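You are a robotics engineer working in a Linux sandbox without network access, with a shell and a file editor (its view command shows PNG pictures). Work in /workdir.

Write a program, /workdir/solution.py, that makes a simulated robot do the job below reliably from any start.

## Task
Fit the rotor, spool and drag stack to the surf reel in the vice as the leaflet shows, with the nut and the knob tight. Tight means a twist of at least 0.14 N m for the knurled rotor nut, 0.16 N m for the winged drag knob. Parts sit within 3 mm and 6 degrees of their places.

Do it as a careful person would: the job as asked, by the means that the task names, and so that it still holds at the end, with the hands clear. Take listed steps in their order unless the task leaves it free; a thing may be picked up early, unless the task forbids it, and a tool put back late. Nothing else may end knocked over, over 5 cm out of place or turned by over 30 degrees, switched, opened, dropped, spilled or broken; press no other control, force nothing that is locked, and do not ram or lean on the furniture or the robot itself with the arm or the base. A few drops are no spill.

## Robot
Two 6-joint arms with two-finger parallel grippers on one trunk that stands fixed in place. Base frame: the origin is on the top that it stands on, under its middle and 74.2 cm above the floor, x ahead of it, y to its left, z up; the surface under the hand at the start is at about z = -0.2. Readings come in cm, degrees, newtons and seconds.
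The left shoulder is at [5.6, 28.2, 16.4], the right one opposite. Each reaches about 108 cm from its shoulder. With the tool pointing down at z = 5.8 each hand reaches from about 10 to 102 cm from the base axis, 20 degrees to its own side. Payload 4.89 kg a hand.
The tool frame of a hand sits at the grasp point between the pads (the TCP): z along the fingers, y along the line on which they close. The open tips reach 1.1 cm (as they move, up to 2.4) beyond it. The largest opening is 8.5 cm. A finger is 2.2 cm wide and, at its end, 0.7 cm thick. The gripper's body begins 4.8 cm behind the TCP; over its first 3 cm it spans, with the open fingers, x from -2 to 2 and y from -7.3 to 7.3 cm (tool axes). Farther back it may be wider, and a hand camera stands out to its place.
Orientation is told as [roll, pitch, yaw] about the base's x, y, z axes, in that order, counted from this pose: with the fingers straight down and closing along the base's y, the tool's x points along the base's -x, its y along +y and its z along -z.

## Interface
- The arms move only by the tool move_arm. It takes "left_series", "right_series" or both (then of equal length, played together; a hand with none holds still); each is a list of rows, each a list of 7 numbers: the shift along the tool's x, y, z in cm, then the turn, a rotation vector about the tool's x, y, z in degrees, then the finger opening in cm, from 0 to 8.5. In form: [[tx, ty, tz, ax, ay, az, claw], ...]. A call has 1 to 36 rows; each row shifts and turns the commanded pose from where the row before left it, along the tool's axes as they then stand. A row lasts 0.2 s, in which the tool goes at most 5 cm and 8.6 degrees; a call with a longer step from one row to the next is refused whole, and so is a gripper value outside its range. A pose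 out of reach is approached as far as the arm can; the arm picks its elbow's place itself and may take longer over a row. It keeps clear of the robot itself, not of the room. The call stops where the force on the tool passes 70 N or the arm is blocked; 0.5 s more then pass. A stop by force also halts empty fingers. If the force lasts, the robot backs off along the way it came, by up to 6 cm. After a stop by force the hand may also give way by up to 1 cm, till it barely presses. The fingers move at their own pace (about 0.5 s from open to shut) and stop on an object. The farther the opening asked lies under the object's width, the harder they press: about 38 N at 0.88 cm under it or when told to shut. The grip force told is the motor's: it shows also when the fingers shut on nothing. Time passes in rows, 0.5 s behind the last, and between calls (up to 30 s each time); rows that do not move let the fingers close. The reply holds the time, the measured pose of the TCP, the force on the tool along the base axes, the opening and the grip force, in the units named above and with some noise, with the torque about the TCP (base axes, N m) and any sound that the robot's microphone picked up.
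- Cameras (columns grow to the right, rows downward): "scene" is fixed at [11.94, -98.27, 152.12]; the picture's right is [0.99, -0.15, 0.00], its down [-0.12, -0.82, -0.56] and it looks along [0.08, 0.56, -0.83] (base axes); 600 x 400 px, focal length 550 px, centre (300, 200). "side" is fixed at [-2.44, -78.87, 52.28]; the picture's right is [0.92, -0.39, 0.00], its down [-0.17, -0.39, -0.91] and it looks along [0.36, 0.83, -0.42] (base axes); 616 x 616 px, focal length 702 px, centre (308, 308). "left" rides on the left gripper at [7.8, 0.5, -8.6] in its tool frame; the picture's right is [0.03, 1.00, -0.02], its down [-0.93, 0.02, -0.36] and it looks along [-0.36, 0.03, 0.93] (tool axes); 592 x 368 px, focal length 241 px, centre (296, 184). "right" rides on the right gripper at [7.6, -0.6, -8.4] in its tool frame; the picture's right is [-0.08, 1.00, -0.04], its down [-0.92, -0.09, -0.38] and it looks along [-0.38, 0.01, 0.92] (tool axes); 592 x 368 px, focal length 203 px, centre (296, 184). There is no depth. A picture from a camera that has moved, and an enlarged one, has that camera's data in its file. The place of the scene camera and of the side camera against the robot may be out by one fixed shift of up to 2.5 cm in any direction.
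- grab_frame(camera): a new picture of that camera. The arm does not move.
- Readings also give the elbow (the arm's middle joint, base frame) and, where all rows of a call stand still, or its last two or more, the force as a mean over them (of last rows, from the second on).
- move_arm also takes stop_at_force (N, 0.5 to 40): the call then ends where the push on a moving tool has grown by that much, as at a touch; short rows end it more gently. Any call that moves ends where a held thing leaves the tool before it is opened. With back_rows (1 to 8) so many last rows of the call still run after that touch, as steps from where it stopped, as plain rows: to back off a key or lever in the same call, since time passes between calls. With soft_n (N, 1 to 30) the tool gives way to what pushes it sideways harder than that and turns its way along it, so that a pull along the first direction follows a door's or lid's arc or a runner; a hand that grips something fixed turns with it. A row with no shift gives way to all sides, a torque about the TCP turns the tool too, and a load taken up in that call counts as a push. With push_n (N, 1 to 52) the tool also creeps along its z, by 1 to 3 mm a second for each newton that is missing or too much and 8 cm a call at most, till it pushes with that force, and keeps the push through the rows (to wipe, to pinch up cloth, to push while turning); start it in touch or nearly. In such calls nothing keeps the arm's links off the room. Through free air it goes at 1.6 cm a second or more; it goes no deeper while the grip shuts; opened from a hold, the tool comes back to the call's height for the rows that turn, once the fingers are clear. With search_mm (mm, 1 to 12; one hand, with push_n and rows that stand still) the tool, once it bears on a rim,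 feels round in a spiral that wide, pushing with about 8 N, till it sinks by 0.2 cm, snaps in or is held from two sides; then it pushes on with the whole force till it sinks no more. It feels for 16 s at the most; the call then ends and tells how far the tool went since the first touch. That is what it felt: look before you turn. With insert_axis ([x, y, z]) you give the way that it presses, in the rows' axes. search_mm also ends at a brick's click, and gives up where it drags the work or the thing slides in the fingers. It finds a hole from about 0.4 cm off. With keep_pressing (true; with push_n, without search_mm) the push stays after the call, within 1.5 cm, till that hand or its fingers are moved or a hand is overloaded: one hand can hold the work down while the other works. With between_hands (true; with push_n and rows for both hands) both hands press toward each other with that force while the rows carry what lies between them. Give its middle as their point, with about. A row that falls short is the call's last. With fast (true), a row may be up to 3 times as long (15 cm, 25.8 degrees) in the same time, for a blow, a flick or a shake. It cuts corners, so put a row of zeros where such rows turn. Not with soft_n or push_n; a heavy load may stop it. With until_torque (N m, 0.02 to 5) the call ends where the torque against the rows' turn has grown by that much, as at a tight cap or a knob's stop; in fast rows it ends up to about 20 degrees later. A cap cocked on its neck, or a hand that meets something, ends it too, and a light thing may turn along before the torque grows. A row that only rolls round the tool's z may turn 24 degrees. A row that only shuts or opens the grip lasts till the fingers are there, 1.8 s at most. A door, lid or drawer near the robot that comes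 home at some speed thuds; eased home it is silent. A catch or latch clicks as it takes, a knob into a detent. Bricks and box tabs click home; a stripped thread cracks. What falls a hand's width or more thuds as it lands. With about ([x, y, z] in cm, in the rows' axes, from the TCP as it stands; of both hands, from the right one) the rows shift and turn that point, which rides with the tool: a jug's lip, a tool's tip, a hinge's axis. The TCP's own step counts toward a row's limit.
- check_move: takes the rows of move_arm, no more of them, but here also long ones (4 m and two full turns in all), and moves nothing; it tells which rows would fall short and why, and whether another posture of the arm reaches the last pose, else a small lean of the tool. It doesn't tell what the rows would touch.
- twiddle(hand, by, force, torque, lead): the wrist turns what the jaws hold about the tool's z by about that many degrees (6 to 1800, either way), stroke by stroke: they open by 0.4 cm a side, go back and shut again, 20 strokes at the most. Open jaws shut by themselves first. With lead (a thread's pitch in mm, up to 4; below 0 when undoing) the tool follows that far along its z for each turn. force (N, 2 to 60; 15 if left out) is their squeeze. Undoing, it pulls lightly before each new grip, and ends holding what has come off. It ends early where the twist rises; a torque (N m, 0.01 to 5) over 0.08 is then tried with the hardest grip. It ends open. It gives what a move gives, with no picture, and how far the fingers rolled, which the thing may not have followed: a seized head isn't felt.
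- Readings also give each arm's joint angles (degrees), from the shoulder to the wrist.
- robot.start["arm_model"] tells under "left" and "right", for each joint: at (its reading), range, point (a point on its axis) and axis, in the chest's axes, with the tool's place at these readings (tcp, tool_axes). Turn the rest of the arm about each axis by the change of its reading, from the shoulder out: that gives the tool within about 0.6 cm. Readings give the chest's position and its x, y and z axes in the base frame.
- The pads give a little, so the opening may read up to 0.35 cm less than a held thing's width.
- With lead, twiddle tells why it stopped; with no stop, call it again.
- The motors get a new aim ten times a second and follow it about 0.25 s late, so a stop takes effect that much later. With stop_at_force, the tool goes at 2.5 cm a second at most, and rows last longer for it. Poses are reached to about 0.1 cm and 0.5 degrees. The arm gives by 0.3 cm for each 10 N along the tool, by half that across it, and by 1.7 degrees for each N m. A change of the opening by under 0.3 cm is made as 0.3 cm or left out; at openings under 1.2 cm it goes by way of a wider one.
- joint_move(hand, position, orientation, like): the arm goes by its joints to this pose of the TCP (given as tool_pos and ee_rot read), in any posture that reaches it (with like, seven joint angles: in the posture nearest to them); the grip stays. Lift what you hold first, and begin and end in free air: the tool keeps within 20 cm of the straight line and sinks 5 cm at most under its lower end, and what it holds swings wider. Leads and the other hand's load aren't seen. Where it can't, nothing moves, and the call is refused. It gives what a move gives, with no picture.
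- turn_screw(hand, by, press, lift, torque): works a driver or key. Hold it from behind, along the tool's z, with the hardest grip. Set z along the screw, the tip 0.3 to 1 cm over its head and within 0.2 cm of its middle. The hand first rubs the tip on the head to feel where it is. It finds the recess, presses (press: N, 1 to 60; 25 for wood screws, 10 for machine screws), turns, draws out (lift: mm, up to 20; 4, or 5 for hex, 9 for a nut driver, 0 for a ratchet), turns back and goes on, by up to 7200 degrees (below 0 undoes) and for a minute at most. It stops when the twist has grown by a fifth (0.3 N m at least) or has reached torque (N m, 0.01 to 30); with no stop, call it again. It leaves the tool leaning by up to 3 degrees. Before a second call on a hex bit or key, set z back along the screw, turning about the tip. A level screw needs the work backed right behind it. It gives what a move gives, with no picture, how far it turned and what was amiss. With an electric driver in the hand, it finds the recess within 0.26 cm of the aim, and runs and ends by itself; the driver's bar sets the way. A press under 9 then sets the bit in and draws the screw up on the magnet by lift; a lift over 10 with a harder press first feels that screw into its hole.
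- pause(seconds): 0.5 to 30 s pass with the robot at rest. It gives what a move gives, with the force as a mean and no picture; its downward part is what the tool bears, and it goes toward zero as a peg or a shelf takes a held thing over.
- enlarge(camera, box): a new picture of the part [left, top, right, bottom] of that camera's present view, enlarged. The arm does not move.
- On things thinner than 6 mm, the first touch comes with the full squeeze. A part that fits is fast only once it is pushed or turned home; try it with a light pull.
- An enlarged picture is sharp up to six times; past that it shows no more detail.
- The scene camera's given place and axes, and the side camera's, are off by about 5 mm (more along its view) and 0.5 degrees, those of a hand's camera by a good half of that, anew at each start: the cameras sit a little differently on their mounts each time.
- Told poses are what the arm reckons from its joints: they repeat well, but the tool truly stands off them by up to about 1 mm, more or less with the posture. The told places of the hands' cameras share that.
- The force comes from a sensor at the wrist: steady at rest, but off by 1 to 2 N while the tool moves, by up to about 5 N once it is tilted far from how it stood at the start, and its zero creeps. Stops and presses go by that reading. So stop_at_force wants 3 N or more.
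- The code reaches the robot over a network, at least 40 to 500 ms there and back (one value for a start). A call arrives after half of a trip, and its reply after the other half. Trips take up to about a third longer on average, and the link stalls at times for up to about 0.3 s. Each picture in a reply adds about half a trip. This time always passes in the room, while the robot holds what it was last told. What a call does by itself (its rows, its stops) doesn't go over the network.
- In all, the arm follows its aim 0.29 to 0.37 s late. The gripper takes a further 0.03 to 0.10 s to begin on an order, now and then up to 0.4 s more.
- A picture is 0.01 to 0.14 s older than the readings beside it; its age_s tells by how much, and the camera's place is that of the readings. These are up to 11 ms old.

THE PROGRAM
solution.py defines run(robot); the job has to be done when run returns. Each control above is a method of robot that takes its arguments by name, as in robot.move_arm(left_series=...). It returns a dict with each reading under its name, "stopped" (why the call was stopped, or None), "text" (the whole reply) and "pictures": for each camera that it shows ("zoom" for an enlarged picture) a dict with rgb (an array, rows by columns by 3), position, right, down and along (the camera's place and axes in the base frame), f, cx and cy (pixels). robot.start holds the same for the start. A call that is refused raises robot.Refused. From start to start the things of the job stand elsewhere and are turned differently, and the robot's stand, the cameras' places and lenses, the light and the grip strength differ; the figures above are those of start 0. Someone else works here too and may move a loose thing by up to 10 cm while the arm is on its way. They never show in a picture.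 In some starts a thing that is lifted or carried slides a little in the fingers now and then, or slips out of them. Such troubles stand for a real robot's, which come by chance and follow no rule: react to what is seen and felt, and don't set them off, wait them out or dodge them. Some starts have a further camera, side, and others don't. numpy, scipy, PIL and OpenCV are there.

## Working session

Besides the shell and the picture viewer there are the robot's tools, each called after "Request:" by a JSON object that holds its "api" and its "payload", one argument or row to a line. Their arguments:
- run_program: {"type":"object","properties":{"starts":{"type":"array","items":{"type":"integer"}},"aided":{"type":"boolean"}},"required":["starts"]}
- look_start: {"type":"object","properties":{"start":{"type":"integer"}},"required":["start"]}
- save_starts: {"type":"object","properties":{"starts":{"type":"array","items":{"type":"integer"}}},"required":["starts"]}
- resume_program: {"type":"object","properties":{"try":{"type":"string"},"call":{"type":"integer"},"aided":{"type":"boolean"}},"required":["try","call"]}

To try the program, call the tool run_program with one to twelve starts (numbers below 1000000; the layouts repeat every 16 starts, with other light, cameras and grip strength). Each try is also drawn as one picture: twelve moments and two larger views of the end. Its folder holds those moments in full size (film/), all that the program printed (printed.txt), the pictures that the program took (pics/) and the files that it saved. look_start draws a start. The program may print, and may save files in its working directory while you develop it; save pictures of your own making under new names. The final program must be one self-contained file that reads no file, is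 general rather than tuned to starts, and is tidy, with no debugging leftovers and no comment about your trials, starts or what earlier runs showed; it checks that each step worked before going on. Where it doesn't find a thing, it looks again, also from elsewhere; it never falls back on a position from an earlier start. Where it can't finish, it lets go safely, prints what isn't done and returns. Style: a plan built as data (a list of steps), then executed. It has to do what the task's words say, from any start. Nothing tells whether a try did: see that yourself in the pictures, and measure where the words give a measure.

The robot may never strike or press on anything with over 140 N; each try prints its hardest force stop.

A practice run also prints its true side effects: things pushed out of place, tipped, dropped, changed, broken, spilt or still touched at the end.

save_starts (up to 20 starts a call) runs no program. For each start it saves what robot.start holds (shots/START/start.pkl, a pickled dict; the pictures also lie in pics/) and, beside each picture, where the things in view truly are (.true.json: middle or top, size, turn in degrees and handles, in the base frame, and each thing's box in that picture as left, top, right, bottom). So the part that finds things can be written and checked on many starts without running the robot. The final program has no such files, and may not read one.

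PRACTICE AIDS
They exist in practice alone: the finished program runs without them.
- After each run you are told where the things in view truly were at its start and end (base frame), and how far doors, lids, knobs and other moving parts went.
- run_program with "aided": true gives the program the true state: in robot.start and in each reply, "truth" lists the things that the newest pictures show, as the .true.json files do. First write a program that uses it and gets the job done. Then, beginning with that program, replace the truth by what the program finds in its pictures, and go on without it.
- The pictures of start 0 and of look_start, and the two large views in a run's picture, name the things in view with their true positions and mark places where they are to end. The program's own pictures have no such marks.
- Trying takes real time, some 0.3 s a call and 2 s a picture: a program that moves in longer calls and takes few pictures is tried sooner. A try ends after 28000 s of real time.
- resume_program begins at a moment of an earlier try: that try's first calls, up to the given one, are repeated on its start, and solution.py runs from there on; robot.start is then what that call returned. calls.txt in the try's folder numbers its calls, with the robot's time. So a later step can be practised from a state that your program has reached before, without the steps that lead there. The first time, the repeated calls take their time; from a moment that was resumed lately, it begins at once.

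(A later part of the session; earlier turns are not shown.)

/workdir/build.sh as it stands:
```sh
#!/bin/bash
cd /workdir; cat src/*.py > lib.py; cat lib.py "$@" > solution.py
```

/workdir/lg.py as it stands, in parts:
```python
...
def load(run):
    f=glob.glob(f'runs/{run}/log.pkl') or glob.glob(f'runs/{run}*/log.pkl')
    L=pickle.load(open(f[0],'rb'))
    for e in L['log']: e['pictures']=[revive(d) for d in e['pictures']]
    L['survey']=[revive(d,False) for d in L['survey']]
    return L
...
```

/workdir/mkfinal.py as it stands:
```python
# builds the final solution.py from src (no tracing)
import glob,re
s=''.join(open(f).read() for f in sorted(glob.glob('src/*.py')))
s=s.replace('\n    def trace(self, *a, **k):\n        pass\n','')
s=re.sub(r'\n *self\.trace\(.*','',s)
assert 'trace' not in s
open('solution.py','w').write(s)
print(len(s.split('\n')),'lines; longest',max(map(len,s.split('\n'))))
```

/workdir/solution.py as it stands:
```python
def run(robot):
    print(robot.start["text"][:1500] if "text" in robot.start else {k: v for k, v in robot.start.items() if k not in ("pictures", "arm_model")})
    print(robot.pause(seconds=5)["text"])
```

Request:
{"api": "run_program", "payload": {
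  "starts": [3001]
}}

```text
start 3001: the program ran to its end; ended at 6 s after 1 calls; force stops 0; side effects: none; picture: runs/045_start3001/film.png
truly, at the start (base frame, cm): pinion bearing middle [70.4, 16.3, 1.4], turned -15.0 degrees; roller clutch middle [52.0, 16.6, 0.6], turned -88.0 degrees; clutch hood middle [77.6, 2.7, 0.8], turned -153.0 degrees; surf reel rotor middle [84.0, 27.2, 3.5], turned -85.0 degrees; click wheel middle [46.1, 27.4, 0.2], turned 0.0 degrees; surf reel spool middle [92.5, 32.2, 2.0], turned -113.0 degrees; carbon drag disc middle [39.7, 28.3, 1.5], turned -4.0 degrees; steel drag disc middle [41.4, 35.1, 1.5], turned 161.0 degrees; carbon drag disc middle [33.2, 29.9, 1.5], turned -7.0 degrees; bronze drag disc middle [34.9, 36.7, 1.5], turned -179.0 degrees; carbon drag disc middle [26.8, 31.5, 1.5], turned -9.0 degrees; pressure plate middle [28.4, 38.3, 1.7], turned 168.0 degrees; knurled rotor nut middle [57.1, 4.2, 0.5], turned -11.0 degrees; winged drag knob middle [26.3, 0.8, 1.0], turned -87.0 degrees; white parts board middle [33.3, 30.3, 0.8], turned -14.0 degrees; leaflet middle [57.2, 56.9, 13.1], turned -8.0 degrees
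truly, at the end (base frame, cm): pinion bearing middle [70.4, 16.3, 1.4], turned -15.0 degrees; roller clutch middle [52.0, 16.6, 0.6], turned -88.0 degrees; clutch hood middle [77.6, 2.7, 0.8], turned -153.0 degrees; surf reel rotor middle [84.0, 27.2, 3.5], turned -85.0 degrees; click wheel middle [46.1, 27.4, 0.2], turned 0.0 degrees; surf reel spool middle [92.5, 32.2, 2.0], turned -113.0 degrees; carbon drag disc middle [39.7, 28.3, 1.5], turned -4.0 degrees; steel drag disc middle [41.4, 35.1, 1.5], turned 161.0 degrees; carbon drag disc middle [33.2, 29.9, 1.5], turned -7.0 degrees; bronze drag disc middle [34.9, 36.7, 1.5], turned -179.0 degrees; carbon drag disc middle [26.8, 31.5, 1.5], turned -9.0 degrees; pressure plate middle [28.4, 38.3, 1.7], turned 168.0 degrees; knurled rotor nut middle [57.1, 4.2, 0.5], turned -11.0 degrees; winged drag knob middle [26.3, 0.8, 1.0], turned -87.0 degrees; white parts board middle [33.3, 30.3, 0.8], turned -14.0 degrees; leaflet middle [57.2, 56.9, 13.1], turned -8.0 degrees
clock: 0.0
left_tool_pos: [35.32, 30.86, 5.69]
left_ee_rot: [-0.2, 21.4, 4.7]
left_force: [0.0, 0.0, 0.0]
left_moment: [0.0, 0.0, 0.0]
left_grip_width: 8.52
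left_grasp_force: 0.1
left_joint angles: [-5.0, -11.1, 0.0, 135.9, 109.6, 90.0, 0.0]
left_elbow: [-1.4, 40.49, 58.09]
right_tool_pos: [37.19, -28.97, 12.97]
right_ee_rot: [-0.5, 6.6, -1.4]
right_force: [0.0, 0.0, 0.0]
right_moment: [0.0, 0.0, 0.0]
right_grip_width: 8.52
right_grasp_force: 0.0
right_joint angles: [-0.8, -23.1, 0.0, 135.1, 111.5, 89.7, 0.4]
right_elbow: [-10.2, -41.1, 55.49]
chest position: [1.79, 0.06, 16.32]
chest axes: [[0.9943, -0.0036, -0.1068], [0.0024, 0.9999, -0.0117], [0.1068, 0.0113, 0.9942]]
clock: 5.7
left_tool_pos: [35.29, 30.83, 5.66]
left_ee_rot: [-0.3, 21.5, 4.6]
left_force: [-0.2, 0.3, 0.3]
left_mean force: [0.13, 0.44, 0.48]
left_moment: [-0.02, -0.05, 0.01]
left_grip_width: 8.52
left_grasp_force: 0.0
left_joint angles: [-5.0, -11.0, 0.0, 135.9, 109.5, 89.8, -0.1]
left_elbow: [-1.4, 40.49, 58.09]
right_tool_pos: [37.23, -28.96, 12.96]
right_ee_rot: [-0.7, 6.8, -1.4]
right_force: [-0.1, 0.2, -0.3]
right_mean force: [-0.25, 0.11, -0.01]
right_moment: [-0.04, 0.0, 0.0]
right_grip_width: 8.52
right_grasp_force: 0.0
right_joint angles: [-0.6, -22.8, 0.0, 135.0, 111.5, 89.9, 0.5]
right_elbow: [-9.99, -41.2, 55.59]
chest position: [1.79, 0.06, 16.33]
chest axes: [[0.9943, -0.0037, -0.107], [0.0025, 0.9999, -0.0115], [0.107, 0.0112, 0.9942]]
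```

Request:
{"api": "save_starts", "payload": {
  "starts": [3001,4009,4025,4041,4057,4073,4089,4105,4121,4137,4005,4021,4037,4053,4011,4027,4043,4012,4028,4044]
}}

```text
shots/3001: start.pkl, pics/000_scene.true.json, pics/000_right.true.json, pics/000_left.true.json, pics/000_side.true.json
shots/4009: start.pkl, pics/000_scene.true.json, pics/000_right.true.json, pics/000_left.true.json, pics/000_side.true.json
shots/4025: start.pkl, pics/000_scene.true.json, pics/000_right.true.json, pics/000_left.true.json, pics/000_side.true.json
shots/4041: start.pkl, pics/000_scene.true.json, pics/000_right.true.json, pics/000_left.true.json, pics/000_side.true.json
shots/4057: start.pkl, pics/000_scene.true.json, pics/000_right.true.json, pics/000_left.true.json, pics/000_side.true.json
shots/4073: start.pkl, pics/000_scene.true.json, pics/000_right.true.json, pics/000_left.true.json, pics/000_side.true.json
shots/4089: start.pkl, pics/000_scene.true.json, pics/000_right.true.json, pics/000_left.true.json, pics/000_side.true.json
shots/4105: start.pkl, pics/000_scene.true.json, pics/000_right.true.json, pics/000_left.true.json, pics/000_side.true.json
shots/4121: start.pkl, pics/000_scene.true.json, pics/000_right.true.json, pics/000_left.true.json, pics/000_side.true.json
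start 4137: the simulator could not run this start; take another
shots/4005: start.pkl, pics/000_scene.true.json, pics/000_right.true.json, pics/000_left.true.json, pics/000_side.true.json
shots/4021: start.pkl, pics/000_scene.true.json, pics/000_right.true.json, pics/000_left.true.json, pics/000_side.true.json
shots/4037: start.pkl, pics/000_scene.true.json, pics/000_right.true.json, pics/000_left.true.json, pics/000_side.true.json
shots/4053: start.pkl, pics/000_scene.true.json, pics/000_right.true.json, pics/000_left.true.json, pics/000_side.true.json
shots/4011: start.pkl, pics/000_scene.true.json, pics/000_right.true.json, pics/000_left.true.json, pics/000_side.true.json
shots/4027: start.pkl, pics/000_scene.true.json, pics/000_right.true.json, pics/000_left.true.json, pics/000_side.true.json
shots/4043: start.pkl, pics/000_scene.true.json, pics/000_right.true.json, pics/000_left.true.json, pics/000_side.true.json
shots/4012: start.pkl, pics/000_scene.true.json, pics/000_right.true.json, pics/000_left.true.json, pics/000_side.true.json
shots/4028: start.pkl, pics/000_scene.true.json, pics/000_right.true.json, pics/000_left.true.json, pics/000_side.true.json
shots/4044: start.pkl, pics/000_scene.true.json, pics/000_right.true.json, pics/000_left.true.json, pics/000_side.true.json
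```

```bash
cd /workdir && python mkfinal.py; cat > t49.py <<'EOF'
# stand per start: chest tilt, hands, and where the pressure plate / leaflet is
import pickle,glob,json,sys
import numpy as np
rows=[]
for d in glob.glob('shots/*'):
    n=int(d[6:]); 
    if len(sys.argv)>1 and n<int(sys.argv[1]): continue
    s=pickle.load(open(d+'/start.pkl','rb'))
    T={}
    for f in glob.glob(d+'/pics/*.true.json'):
        j=json.load(open(f)); j=j if isinstance(j,list) else j.get('things',j)
        for t in j: T[t['name']]=t
    p=T.get('pressure plate',{}).get('centre'); l=T.get('leaflet',{})
    rows.append((n%16,n,round(float(np.degrees(np.arccos(min(1,s['chest axes'][2][2])))),1),np.round(s['left_tool_pos']).astype(int).tolist(),np.round(s['right_tool_pos']).astype(int).tolist(),p and np.round(p[:2]).astype(int).tolist(),l.get('yaw')))
last=None
for r in sorted(rows):
    key=(r[0],r[5])
    if key!=last: print('\n',*r,end=' ')
    else: print('|',r[1],end=' ')
    last=key
EOF
python t49.py
```

```text
2121 lines; longest 128

 0 0 0.0 [49, 27, 38] [52, -20, 38] [34, 28] -81.0 | 16 
 1 1 0.0 [52, 32, 35] [46, -11, 38] [39, 32] -84.0 | 17 
 2 2 0.0 [49, 36, 31] [46, -12, 41] [39, 30] -90.0 | 18 | 50 | 66 | 82 
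 3 3 0.0 [52, 22, 41] [57, -22, 38] [38, 28] -80.0 | 19 
 4 4 0.0 [52, 20, 35] [53, -18, 39] [31, 28] -92.0 | 20 
 5 5 0.0 [31, 78, 40] [39, 4, 36] [36, 55] -91.0 | 21 | 4005 | 4021 | 4037 | 4053 | 50005 
 6 6 0.0 [49, 28, 33] [54, -14, 34] [30, 27] -83.0 | 22 | 54 | 70 | 86 
 7 7 0.0 [50, 24, 41] [54, -15, 38] [36, 26] -82.0 | 23 
 8 8 0.0 [52, 21, 38] [53, -18, 39] [36, 28] -77.0 | 24 
 9 9 6.2 [34, 28, 6] [37, -29, 13] [28, 38] -8.0 
 9 25 0.0 [28, 38, 31] [38, 8, 36] [50, 61] None | 41 | 57 | 1001 
 9 3001 6.2 [35, 31, 6] [37, -29, 13] [28, 38] -8.0 
 9 4009 0.0 [37, 48, 40] [39, 5, 41] [50, 61] None 
 9 4025 6.2 [36, 32, 6] [37, -29, 13] [28, 38] -8.0 
 9 4041 0.0 [21, 78, 32] [39, 3, 32] [50, 61] None | 4057 
 9 4073 6.2 [35, 31, 6] [37, -29, 13] [28, 38] -8.0 
 9 4089 0.0 [21, 78, 39] [38, 7, 39] [50, 61] None | 4105 
 9 4121 6.2 [35, 31, 6] [37, -29, 13] [28, 38] -7.0 
 10 10 0.0 [44, 49, 33] [38, 6, 34] [34, 37] -85.0 | 26 
 11 11 0.0 [54, 36, 41] [46, -11, 38] [39, 26] -94.0 
 11 27 0.0 [14, 66, 36] [56, 1, 32] [40, 46] -94.0 
 11 4011 0.0 [48, 29, 36] [56, -7, 35] [39, 26] -94.0 
 11 4027 0.0 [17, 68, 36] [56, 0, 32] [40, 46] -94.0 
 11 4043 0.0 [52, 37, 32] [56, -7, 37] [39, 26] -94.0 
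 12 12 0.0 [47, 31, 34] [47, -8, 40] [38, 25] -80.0 | 28 | 4012 | 4028 | 4044 
 13 13 0.0 [48, 30, 34] [53, -20, 32] [40, 33] -97.0 | 29 
 14 14 0.0 [52, 22, 34] [54, -16, 32] [42, 29] -93.0 | 30 | 62 | 78 | 94 | 110 
 15 15 0.0 [45, 16, 41] [52, -31, 35] [36, 26] -94.0 | 31 
```

```bash
cd /workdir; python - <<'EOF'
from PIL import Image
ims=[Image.open(f'shots/3001/pics/000_{n}.png') for n in ('scene','side','left','right')]
W=Image.new('RGB',(1220,990))
W.paste(ims[0],(0,0));W.paste(ims[1],(604,0));W.paste(ims[2],(0,620));W.paste(ims[3],(604,620));W.save('m.png')
EOF
./build.sh x_trace.py; sed -n 1,125p src/c_vision.py
```

```text
# ---------------------------------------------------------------- pictures

BENCH_COLOUR = np.array([135, 150, 146])
COARSE = 2   # by how much a picture is shrunk for a wide search


def lookup(image, pixels):
    """The image's values at these pixel places, nought outside it."""
    flat = pixels.reshape(-1, pixels.shape[-2], 2).astype(np.float32) - 0.5
    values = cv2.remap(image, flat, None, cv2.INTER_LINEAR)
    return values.reshape(pixels.shape[:-1] + image.shape[2:])


class Picture:
    """A picture from a hand's camera, placed with that camera's present calibration."""

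    def __init__(self, raw, camera, tool, opening):
        self.camera, self.tool, self.opening = camera, tool, opening
        self.rgb = np.asarray(raw["rgb"], np.uint8)
        self.size = np.array(self.rgb.shape[1::-1])
        self.f, self.centre = raw["f"], np.array([raw["cx"], raw["cy"]])
        self.told = frame(raw["right"], raw["down"], raw["along"], raw["position"])

    @property
    def pose(self):
        return self.told @ self.camera.correction

    def project(self, points):
        local = carry(inverse(self.pose), points)
        return self.centre + self.f * local[..., :2] / np.maximum(local[..., 2:], 0.1)

    def rays(self, pixels):
        local = np.concatenate([(pixels - self.centre) / self.f, np.ones_like(pixels[..., :1])], -1)
        return unit(local @ self.pose[:3, :3].T)

    def shows(self, pixels):
        return lookup(self.unhidden, pixels) > 0

    def mask(self, shape, point):
        """Marks as hidden what this shape covers in front of the point."""
        depths = carry(inverse(self.pose), shape[:, :3])[:, 2]
        ahead = (depths > 2 * shape[:, 3] + 0.3) & (depths < carry(inverse(self.pose), point)[2] - 1.5)
        for pixel, radius in zip(self.project(shape[ahead, :3]), self.f * (shape[ahead, 3] + 0.1) / depths[ahead]):
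            cv2.circle(self.unhidden, pixel.astype(int).tolist(), int(radius), 0, -1)

    @cached_property
    def unhidden(self):
        """0 where the hand's own fingers or other known things hide the view, else 1."""
        mask = np.ones(self.rgb.shape[:2], np.uint8)
        for corners in self.project(carry(self.tool, corners_of(finger_boxes(self.opening)))):
            cv2.fillConvexPoly(mask, cv2.convexHull(corners.astype(np.int32)), 0)
        return mask

    @cached_property
    def colours(self):
        """The picture with exposure and colour cast taken out, reckoned from the pale bench in it."""
        sample = cv2.blur(self.rgb, (7, 7))[::4, ::4].reshape(-1, 3) + 1.0
        bright = sample[sample.min(1) > 0.45 * np.percentile(sample.min(1), 95)]
        green = np.log(bright[:, 1] / bright[:, 0])
        low, high = np.percentile(green, [65, 90])
        bench = np.median(bright[(green >= low) & (green <= high)], axis=0)
        return (self.rgb * (BENCH_COLOUR / bench)).astype(np.float32)

    @cached_property
    def grain(self):
        """The contrast that noise alone makes from one pixel to the next."""
        rows = self.colours[::4]
        return np.median(norm(ndimage.gaussian_filter1d(rows, 1.0, axis=1, order=1)) / (rows.mean(2) + 20))

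    @cached_property
    def hsv(self):
        return cv2.cvtColor(cv2.GaussianBlur(self.colours, (0, 0), 0.7), cv2.COLOR_RGB2HSV)

    @cached_property
    def edges(self):
        return 2.5 * cv2.GaussianBlur(edge_field(self.colours, 0.03), (0, 0), 1.0)

    @cached_property
    def coarse_edges(self):
        small = cv2.resize(self.colours, None, fx=1 / COARSE, fy=1 / COARSE, interpolation=cv2.INTER_AREA)
        shown = cv2.resize(self.unhidden, small.shape[1::-1])[..., None]
        return cv2.GaussianBlur(edge_field(small, 0.03) * shown, (0, 0), 1.2)

    def from_above(self, image, chart, height):
        """An image of this picture's size, redrawn on the chart as if all of it lay at this height."""
        corners = np.array([[0, 0], [1, 0], [0, 1]])
        origin, right, down = carry(inverse(self.pose), np.c_[chart.places(corners), np.full(3, height)])
        lens = np.array([[self.f, 0, self.centre[0] - 0.5], [0, self.f, self.centre[1] - 0.5], [0, 0, 1]])
        warp = lens @ np.c_[down - origin, right - origin, origin]
        return cv2.warpPerspective(image, warp, chart.shape[::-1], flags=cv2.INTER_LINEAR | cv2.WARP_INVERSE_MAP)

    def levelled(self, target, reach):
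        """The ground round the target as a camera in the same place would show it looking straight down."""
        chart, eye = Chart(target - reach, target + reach, 0.1), place(self.pose)
        cy, cx = (eye[:2] - chart.low) / chart.cell + 0.5
        raw = dict(rgb=self.from_above(self.rgb, chart, target[2]), f=(eye[2] - target[2]) / chart.cell, cx=cx, cy=cy,
                   right=Y, down=X, along=-Z, position=eye)
        return Picture(raw, Camera(), self.tool, self.opening)


class Chart:
    """A raster over a level rectangle; its first index runs along x, its second along y."""

    def __init__(self, low, high, cell):
        self.low, self.cell = np.array(low[:2], float), cell
        self.shape = tuple(int(n) for n in (np.array(high[:2]) - self.low) / cell)

    def places(self, indices):
        return self.low + self.cell * np.asarray(indices)


def is_bare(colours):
    """Where the colours are those of the bare bench, lit or shaded."""
    red, green, blue = np.moveaxis(np.log((colours + 1) / BENCH_COLOUR), -1, 0)
    return (np.abs(green - red - 0.02) < 0.065) & (np.abs(green - blue) < 0.07) & (np.abs(green + 0.15) < 0.55)


def edge_field(colours, faint):
    """Thin edges of a picture as (cos, sin) of twice their normal's angle, up to 1 long."""
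    smooth = cv2.GaussianBlur(np.log(colours + 20), (0, 0), 1.0)
    gx, gy = cv2.Sobel(smooth, -1, 1, 0) / 8, cv2.Sobel(smooth, -1, 0, 1) / 8
    double = np.dstack([(gx * gx - gy * gy).sum(2), (2 * gx * gy).sum(2)])
    strength = np.sqrt(norm(double))
    normal = np.arctan2(double[..., 1], double[..., 0]) / 2
    step = np.dstack([np.cos(normal), np.sin(normal)])
```

View /workdir/m.png

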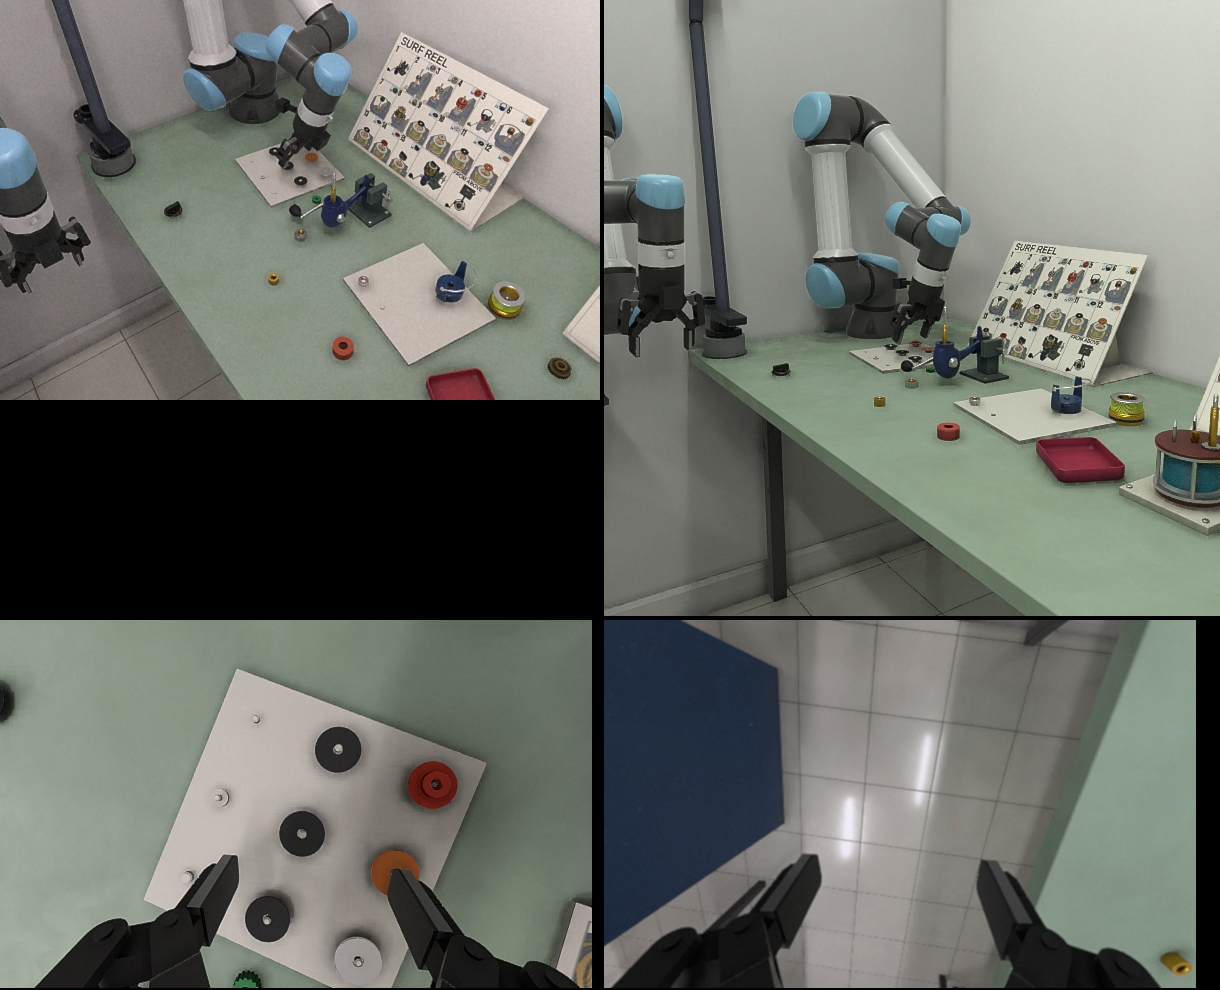

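```bash
cd /workdir && sed -n 32,115p src/a_geometry.py | grep -v '^$'; sed -n 1,48p src/b1_shapes.py | grep -v '^$'
```

```text
# ---------------------------------------------------------------- geometry
def norm(v):
    return np.linalg.norm(v, axis=-1)
def unit(v):
    return v / (np.linalg.norm(v, axis=-1, keepdims=True) + 1e-12)
def wrap(degrees, period=360):
    return (degrees + period / 2) % period - period / 2
def heading(v):
    return np.degrees(np.arctan2(v[1], v[0]))
def angle_between(a, b):
    return np.degrees(np.arctan2(norm(np.cross(a, b)), a @ b))
def level(degrees):
    """Level unit vectors with these headings."""
    a = np.radians(degrees)
    return np.stack([np.cos(a), np.sin(a), 0 * a], -1)
def shift(v):
    pose = np.eye(4)
    pose[:3, 3] = v
    return pose
def turn(rotvec):
    pose = np.eye(4)
    pose[:3, :3] = cv2.Rodrigues(np.radians(np.asarray(rotvec, float)))[0]
    return pose
def frame(x, y, z, origin):
    pose = np.eye(4)
    pose[:3] = np.stack([x, y, z, origin], 1)
    return pose
def swivel(a, b):
    """The shortest turn that takes one direction to another."""
    return turn(unit(np.cross(a, b)) * angle_between(a, b))
def rotvec_of(pose):
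    return Rotation.from_matrix(pose[:3, :3]).as_rotvec(degrees=True)
def place(pose):
    return pose[:3, 3]
def tilt_of(pose):
    return angle_between(Z, pose[:3, 2])
def inverse(pose):
    return np.linalg.inv(pose)
def carry(pose, points):
    return points @ pose[:3, :3].T + pose[:3, 3]
def grid(*axes):
    return np.stack(np.meshgrid(*axes, indexing="ij"), -1)
def hand_down(position, yaw=0.0):
    """The pose of a tool that points straight down."""
    return shift(position) @ turn(Z * yaw) @ np.diag([-1.0, 1, -1, 1])
# ---------------------------------------------------------------- shapes, as rows of balls (x, y, z, radius)
def balls(points, radius):
    points = np.reshape(points, (-1, 3))
    return np.c_[points, np.full(len(points), radius)]
def rod(start, end, radius):
    return balls(np.linspace(start, end, int(norm(np.subtract(end, start)) / (0.7 * radius)) + 2), radius)
def block(*bounds, ball=0.3):
    points = grid(*(np.linspace(low + ball, high - ball, int((high - low) / (2.5 * ball)) + 1) for low, high in bounds))
    surface = np.ones(points.shape[:3], bool)
    surface[1:-1, 1:-1, :-1] = False
    return balls(points[surface], ball)
def drum(radius, low, high):
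    ball = min(0.4, (high - low) / 2)
    rim = level(np.arange(0, 360, 35 / radius)) * (radius - ball)
    return balls([rim + Z * z for z in np.linspace(low + ball, high - ball, int(high - low) + 2)], ball)
def moved(pose, shape):
    return np.c_[carry(pose, shape[:, :3]), shape[:, 3]]
def swollen(shape, margin):
    return shape + [0, 0, 0, margin]
def corners_of(boxes):
    return boxes[:, np.arange(3), grid(*[(0, 1)] * 3).reshape(-1, 3)]
def bounds_of(shape):
    return np.c_[(shape[:, :3] - shape[:, 3:]).min(0), (shape[:, :3] + shape[:, 3:]).max(0)]
def gap_between(shape, other):
    return np.min(cdist(shape[:, :3], other[:, :3]) - shape[:, 3:] - other[:, 3], initial=AMPLE)
def gaps_to_boxes(boxes, pose, shape):
    """The gaps between a shape's nearer balls and boxes that stand at this pose, each (low, high) along x, y and z."""
    local = moved(inverse(pose), shape)
    beyond = np.maximum(boxes[..., 0].min(0) - local[:, :3], local[:, :3] - boxes[..., 1].max(0))
```

Request:
{"api": "run_program", "payload": {
  "starts": [3001],
  "aided": true
}}

```text
start 3001: the program ran to its end; ended at 94 s after 17 calls; force stops 0; side effects: pressed on wallx- with the arm or base; picture: runs/047_start3001/film.png
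truly, at the start (base frame, cm): pinion bearing middle [70.4, 16.3, 1.4], turned -15.0 degrees; roller clutch middle [52.0, 16.6, 0.6], turned -88.0 degrees; clutch hood middle [77.6, 2.7, 0.8], turned -153.0 degrees; surf reel rotor middle [84.0, 27.2, 3.5], turned -85.0 degrees; click wheel middle [46.1, 27.4, 0.2], turned 0.0 degrees; surf reel spool middle [92.5, 32.2, 2.0], turned -113.0 degrees; carbon drag disc middle [39.7, 28.3, 1.5], turned -4.0 degrees; steel drag disc middle [41.4, 35.1, 1.5], turned 161.0 degrees; carbon drag disc middle [33.2, 29.9, 1.5], turned -7.0 degrees; bronze drag disc middle [34.9, 36.7, 1.5], turned -179.0 degrees; carbon drag disc middle [26.8, 31.5, 1.5], turned -9.0 degrees; pressure plate middle [28.4, 38.3, 1.7], turned 168.0 degrees; knurled rotor nut middle [57.1, 4.2, 0.5], turned -11.0 degrees; winged drag knob middle [26.3, 0.8, 1.0], turned -87.0 degrees; white parts board middle [33.3, 30.3, 0.8], turned -14.0 degrees; leaflet middle [57.2, 56.9, 13.1], turned -8.0 degrees
truly, at the end (base frame, cm): pinion bearing middle [70.4, 16.3, 1.4], turned -15.0 degrees; roller clutch middle [52.0, 16.6, 0.6], turned -88.0 degrees; clutch hood middle [77.6, 2.7, 0.8], turned -153.0 degrees; surf reel rotor middle [84.0, 27.2, 3.5], turned -85.0 degrees; click wheel middle [46.1, 27.4, 0.2], turned 0.0 degrees; surf reel spool middle [92.5, 32.2, 2.0], turned -113.0 degrees; carbon drag disc middle [39.7, 28.3, 1.5], turned -4.0 degrees; steel drag disc middle [41.4, 35.1, 1.5], turned 161.0 degrees; carbon drag disc middle [33.2, 29.9, 1.5], turned -7.0 degrees; bronze drag disc middle [34.9, 36.7, 1.5], turned -179.0 degrees; carbon drag disc middle [26.8, 31.5, 1.5], turned -9.0 degrees; pressure plate middle [28.4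, 38.3, 1.7], turned 168.0 degrees; knurled rotor nut middle [57.1, 4.2, 0.5], turned -11.0 degrees; winged drag knob middle [26.3, 0.8, 1.0], turned -87.0 degrees
```

```bash
cd /workdir && python mkfinal.py; python - <<'EOF'
import pickle,re,glob
L=pickle.load(open(glob.glob('runs/046*/log.pkl')[0],'rb'))
for m in L['moves']:
    t=m[5];s=m[1]
    g=lambda k:re.search(k+r'[^:]*: (.*)',t).group(1)
    print(m[0],s[0],m[3],g(s+'_tool_pos'),g(s+'_joint'),g('chest position'),[l[:110] for l in t.split('\n') if not l.startswith(('left_','right_','clock','chest','stops so','left joints','right joints'))])
EOF
```

```text
2121 lines; longest 128Traceback (most recent call last):
  File "<stdin>", line 2, in <module>
IndexError: list index out of range
```

```bash
cd /workdir && cat > t50.py <<'EOF'
import pickle,re,glob,sys
L=pickle.load(open(glob.glob(f'runs/{sys.argv[1]}*/log.pkl')[0],'rb'))
a,b=map(int,sys.argv[2:4])
for m in L['moves'][a:b]:
    if m[2]!='move_arm': continue
    t=m[5];s=m[1]
    g=lambda k:re.search(k+r'[^:]*: (.*)',t).group(1)
    print(m[0],s[0],*m[3].values(),g(s+'_tool_pos'),g(s+'_joint'),g('chest position'),*[l[:110] for l in t.split('\n') if not l.startswith(('left_','right_','clock','chest','stops so','left joints','right joints','hardest'))])
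EOF
python t50.py 047 0 20
```

```text
1 r [45.03, -28.37, 97.03] [-18.1, -20.0, 0.0, 40.7, 105.6, 71.8, -1.0] [1.79, 0.06, 16.33] right hand out of reach, approached as far as the arm can: row 23 (row 23: the arm can't take that pose from t stopped in row 24 (right hand): the arm was blocked; the commanded pose is now the measured one
2 l [42.85, 13.07, 31.29] [22.7, -0.9, 0.0, 86.7, 70.8, 88.4, 22.0] [1.79, 0.05, 16.33] the left upper arm leant on something, up to 198 N stopped in row 10 (left hand): the arm was blocked (upper arm on something outside); the commanded pose is now
3 l 15 [42.86, 13.08, 31.3] [22.6, -1.0, 0.0, 86.7, 70.8, 88.4, 21.9] [1.79, 0.05, 16.33] the left upper arm leant on something, up to 78 N stopped in row 1 (left hand): the arm was blocked (upper arm on something outside); the commanded pose is now 
4 l 15 [42.76, 13.17, 31.4] [22.6, -1.1, 0.0, 86.8, 70.7, 88.5, 21.9] [1.79, 0.05, 16.33] the left upper arm leant on something, up to 41 N stopped in row 1 (left hand): the arm was blocked (upper arm on something outside); the commanded pose is now 
5 l 15 [58.24, 20.42, 67.12] [12.0, -7.2, 0.0, 56.7, 92.4, 92.5, 9.5] [1.8, 0.05, 16.34] the left upper arm leant on something, up to 81 N stopped in row 12 (left hand): the arm was blocked (upper arm on something outside); the commanded pose is now
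6 l 15 [55.77, 23.69, 79.26] [9.5, -9.5, 0.0, 48.4, 97.9, 93.4, 6.1] [1.8, 0.05, 16.34] the left upper arm leant on something, up to 71 N stopped in row 4 (left hand): the arm was blocked (upper arm on something outside); the commanded pose is now 
7 l 15 [55.55, 24.08, 80.39] [9.3, -9.6, 0.0, 47.7, 98.8, 93.8, 5.9] [1.8, 0.05, 16.34] the left upper arm leant on something, up to 66 N stopped in row 1 (left hand): the arm was blocked (upper arm on something outside); the commanded pose is now 
8 l 15 [55.29, 24.55, 81.87] [9.4, -9.6, 0.0, 46.6, 99.9, 94.8, 5.4] [1.8, 0.05, 16.34] the left upper arm leant on something, up to 80 N stopped in row 1 (left hand): the arm was blocked (upper arm on something outside); the commanded pose is now 
9 l 15 [55.9, 23.95, 79.59] [9.9, -9.5, 0.0, 48.5, 98.8, 94.8, 6.0] [1.8, 0.05, 16.34] the left upper arm leant on something, up to 80 N stopped in row 1 (left hand): the arm was blocked (upper arm on something outside); the commanded pose is now 
10 l 15 [48.32, 12.6, 37.6] [21.4, 7.0, 0.0, 68.2, 59.4, 89.3, 18.5] [1.8, 0.05, 16.34] the left upper arm leant on something, up to 19 N stopped in row 14 (left hand): the arm was blocked; the commanded pose is now the measured one
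11 l 15 [47.02, 11.38, 37.62] [23.2, 6.5, 0.0, 69.0, 59.7, 88.8, 20.3] [1.8, 0.05, 16.34] the left upper arm leant on something, up to 67 N stopped in row 1 (left hand): the arm was blocked (upper arm on something outside); the commanded pose is now 
12 l 15 [53.62, 24.49, 83.58] [9.9, -9.5, 0.0, 43.2, 97.0, 94.9, 5.4] [1.8, 0.05, 16.34] the left upper arm leant on something, up to 63 N stopped in row 16 (left hand): the arm was blocked (upper arm on something outside); the commanded pose is now
13 l 15 [53.65, 24.56, 83.8] [9.9, -9.3, 0.0, 42.8, 97.1, 94.9, 5.1] [1.8, 0.05, 16.34] the left upper arm leant on something, up to 23 N stopped in row 1 (left hand): the arm was blocked (upper arm on something outside); the commanded pose is now 
14 l 15 [53.33, 24.87, 85.01] [9.7, -9.4, 0.0, 42.1, 98.2, 95.2, 4.8] [1.8, 0.05, 16.34] the left upper arm leant on something, up to 68 N stopped in row 1 (left hand): the arm was blocked (upper arm on something outside); the commanded pose is now 
15 l [53.38, 24.88, 84.96] [9.7, -9.4, 0.0, 42.1, 98.2, 95.2, 4.9] [1.8, 0.05, 16.34] stopped in row 2 (left hand): the arm was blocked; the commanded pose is now the measured one
16 l 15 [52.0, 25.07, 85.77] [10.2, -9.3, 0.0, 39.6, 95.2, 95.9, 5.2] [1.8, 0.05, 16.34] the left upper arm leant on something, up to 78 N stopped in row 3 (left hand): the arm was blocked (upper arm on something outside); the commanded pose is now 
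17 l 15 [52.02, 25.44, 86.67] [9.9, -9.5, 0.0, 39.6, 97.0, 96.2, 4.8] [1.8, 0.05, 16.34] the left upper arm leant on something, up to 82 N stopped in row 1 (left hand): the arm was blocked (upper arm on something outside); the commanded pose is now 
```

```bash
cd /workdir; cat t38.py | head -30; cat t43.py | head -50; cat ed.py
```

```text
from off import *
import multiprocessing as mp,time
cv2.setNumThreads(1)
def one(r):
    L=load(r[5:]);out=[]
    for i,e in enumerate(L['log']):
        if e['tag']=='inspect':
            part=PARTS[e['part']];P=e['pictures']
            A=[np.eye(3)-np.outer(d,d) for d in[p.rays(p.size/2) for p in P]]
            spot=np.linalg.solve(sum(A),sum(a@place(p.pose) for a,p in zip(A,P)));spot[2]=L['height']+.8
            t=time.time()
            fits=[hunt(part,spot,reach,P) for reach in(1.2,3.2)]
            fits=[(q,s,np.mean([likeness(part,q,p) for p in P])) for q,s in fits]
            q,s,c=max(fits,key=lambda f:f[1]**2*f[2])
            err=norm(part.middle(q)-e['truth'][0]['centre']) if e['truth'] else 99
            ok=not(s<.6 or s*c<.42 or not -.4<q[2,3]-L['height']<2.2)
            out.append((r[14:],i,part.name,ok,round(err,2),round(s,2),round(c,2),round(q[2,3]-L['height'],2),round(time.time()-t,1)))
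    return out
if __name__=='__main__':
    R=sum(mp.Pool(8).map(one,sorted(sum([glob.glob(f'runs/{a}*') for a in sys.argv[1:]],[]))),[])
    import collections;G=collections.defaultdict(list)
    for r in R:
        good=r[4]<(1.1 if 'surf reel rotor' in r[2] else .3)
        if good and r[3]: G[r[2]].append(r[4:])
        if good!=r[3] or(not good and r[5]>.45): print(*r)
    for k,v in G.items(): v=np.array(v);print(k,len(v),'err',v[:,0].max(),'s',v[:,1].min(),'c',v[:,2].min(),'sc',(v[:,1]*v[:,2]).min().round(2),'t',v[:,4].max())
# offline kinematic rehearsal of toppled recoveries
from off import *
import time,collections
rng=np.random.default_rng(int(sys.argv[1]))
def play(self,poses,**o):
    for p in poses: assert self.linkage.posture(p,spare=-1) is not None
    put(self,poses[-1]);self.readings[self.side+'_grip_width']=max(self.claw,W[0] if self.claw<W[0] and W[1] else 0);self.readings[self.side+'_grasp_force']=20
Arm.play=play
W=[0,False]
Job.clutter=lambda *a:balls([],0);Job.inspect_again=lambda *a:None;Job.check_load=lambda *a:0
def approach(self,part,pose,grasp):
    arm,tool=grasp.arm,pose@grasp.local;hover=tool@shift(-Z*(part.height-grasp.grip.low+.9));arm.claw=grasp.opening;W[:]=grasp.grip.width,True
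    self.pilot.travel(arm,self.pilot.standoff(arm,hover,-tool[:3,2],5));arm.glide(tool)
Job.approach=approach
def tr(self,tag,part,pose,pics,**v):
    if tag=='grasp': print(f" [{v['side'][0]} {v['kind']} c{v['cost']:.1f} t{v['tilt']:.0f} sw{v['swing']}]",end='')
    if tag=='laying': print(f" lay c{v['cost']:.1f} {v['at'][:2]}",end='')
    if tag=='down': print(f" down {v['foot']:.1f}",end='')
Job.trace=tr
for r in sys.argv[2:]:
    L=load('035_start'+r);j=job_of(L);b=j.bench
    for a in j.pilot.arms: put(a,a.linkage.tool(PARKED))
    for step in PLAN:
        if not isinstance(step,Fit): continue
        l=b.leads(step.part,.3)
        if l: b.forget(l[0],step.part.radius+.7)
        for g in TOPPLED.get(step.part,[]):
            while True:
                pose=shift(np.r_[place(b.reel)[:2]+rng.uniform(-1,1,2)*[18,25],b.height])@turn(Z*rng.uniform(0,360))
                if gap_between(moved(pose,g.body),np.concatenate([b.obstacles(),CAMERA_POLE]+[a.linkage.foot for a in j.pilot.arms]))>0.2: break
            print(r,g.name[-6:],int(tilt_of(g.stance)),place(pose)[:2].round(),end='');t=time.time()
            for a in j.arms_for(place(pose)):
                v=j.pilot.viewpoint(a,place(pose),g.radius,[],[])
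                if v is not None: j.pilot.travel(a,v);break
            ok=j.bring(step,Find(1,g,pose,[]),[])
            try:
                if ok: j.press(j.pilot.arm,step,10)
                else: j.pilot.park(j.pilot.arm)
            except Trouble as e: print('AFTER',e);put(j.pilot.arm,j.pilot.arm.linkage.tool(PARKED))
            b.sightings[step.part]=np.empty((0,3))
            print(' %.0fs'%(time.time()-t))
        b.mount(step.part,b.reel@shift(Z*step.seat))
class F:
    def __init__(s,n): import glob; s.n=(glob.glob(f'src/{n}*')+[n])[0]; s.s=open(s.n).read()
    def __enter__(s): return s
    def __exit__(s,*a):
        if a[0] is None: open(s.n,'w').write(s.s)
    def rep(s,old,new):
        assert s.s.count(old)==1,(s.s.count(old),old); s.s=s.s.replace(old,new)
    def cut(s,a,b,new=''):
        i=s.s.index(a); j=s.s.index(b,i) if b else len(s.s); s.s=s.s[:i]+new+s.s[j:]
```

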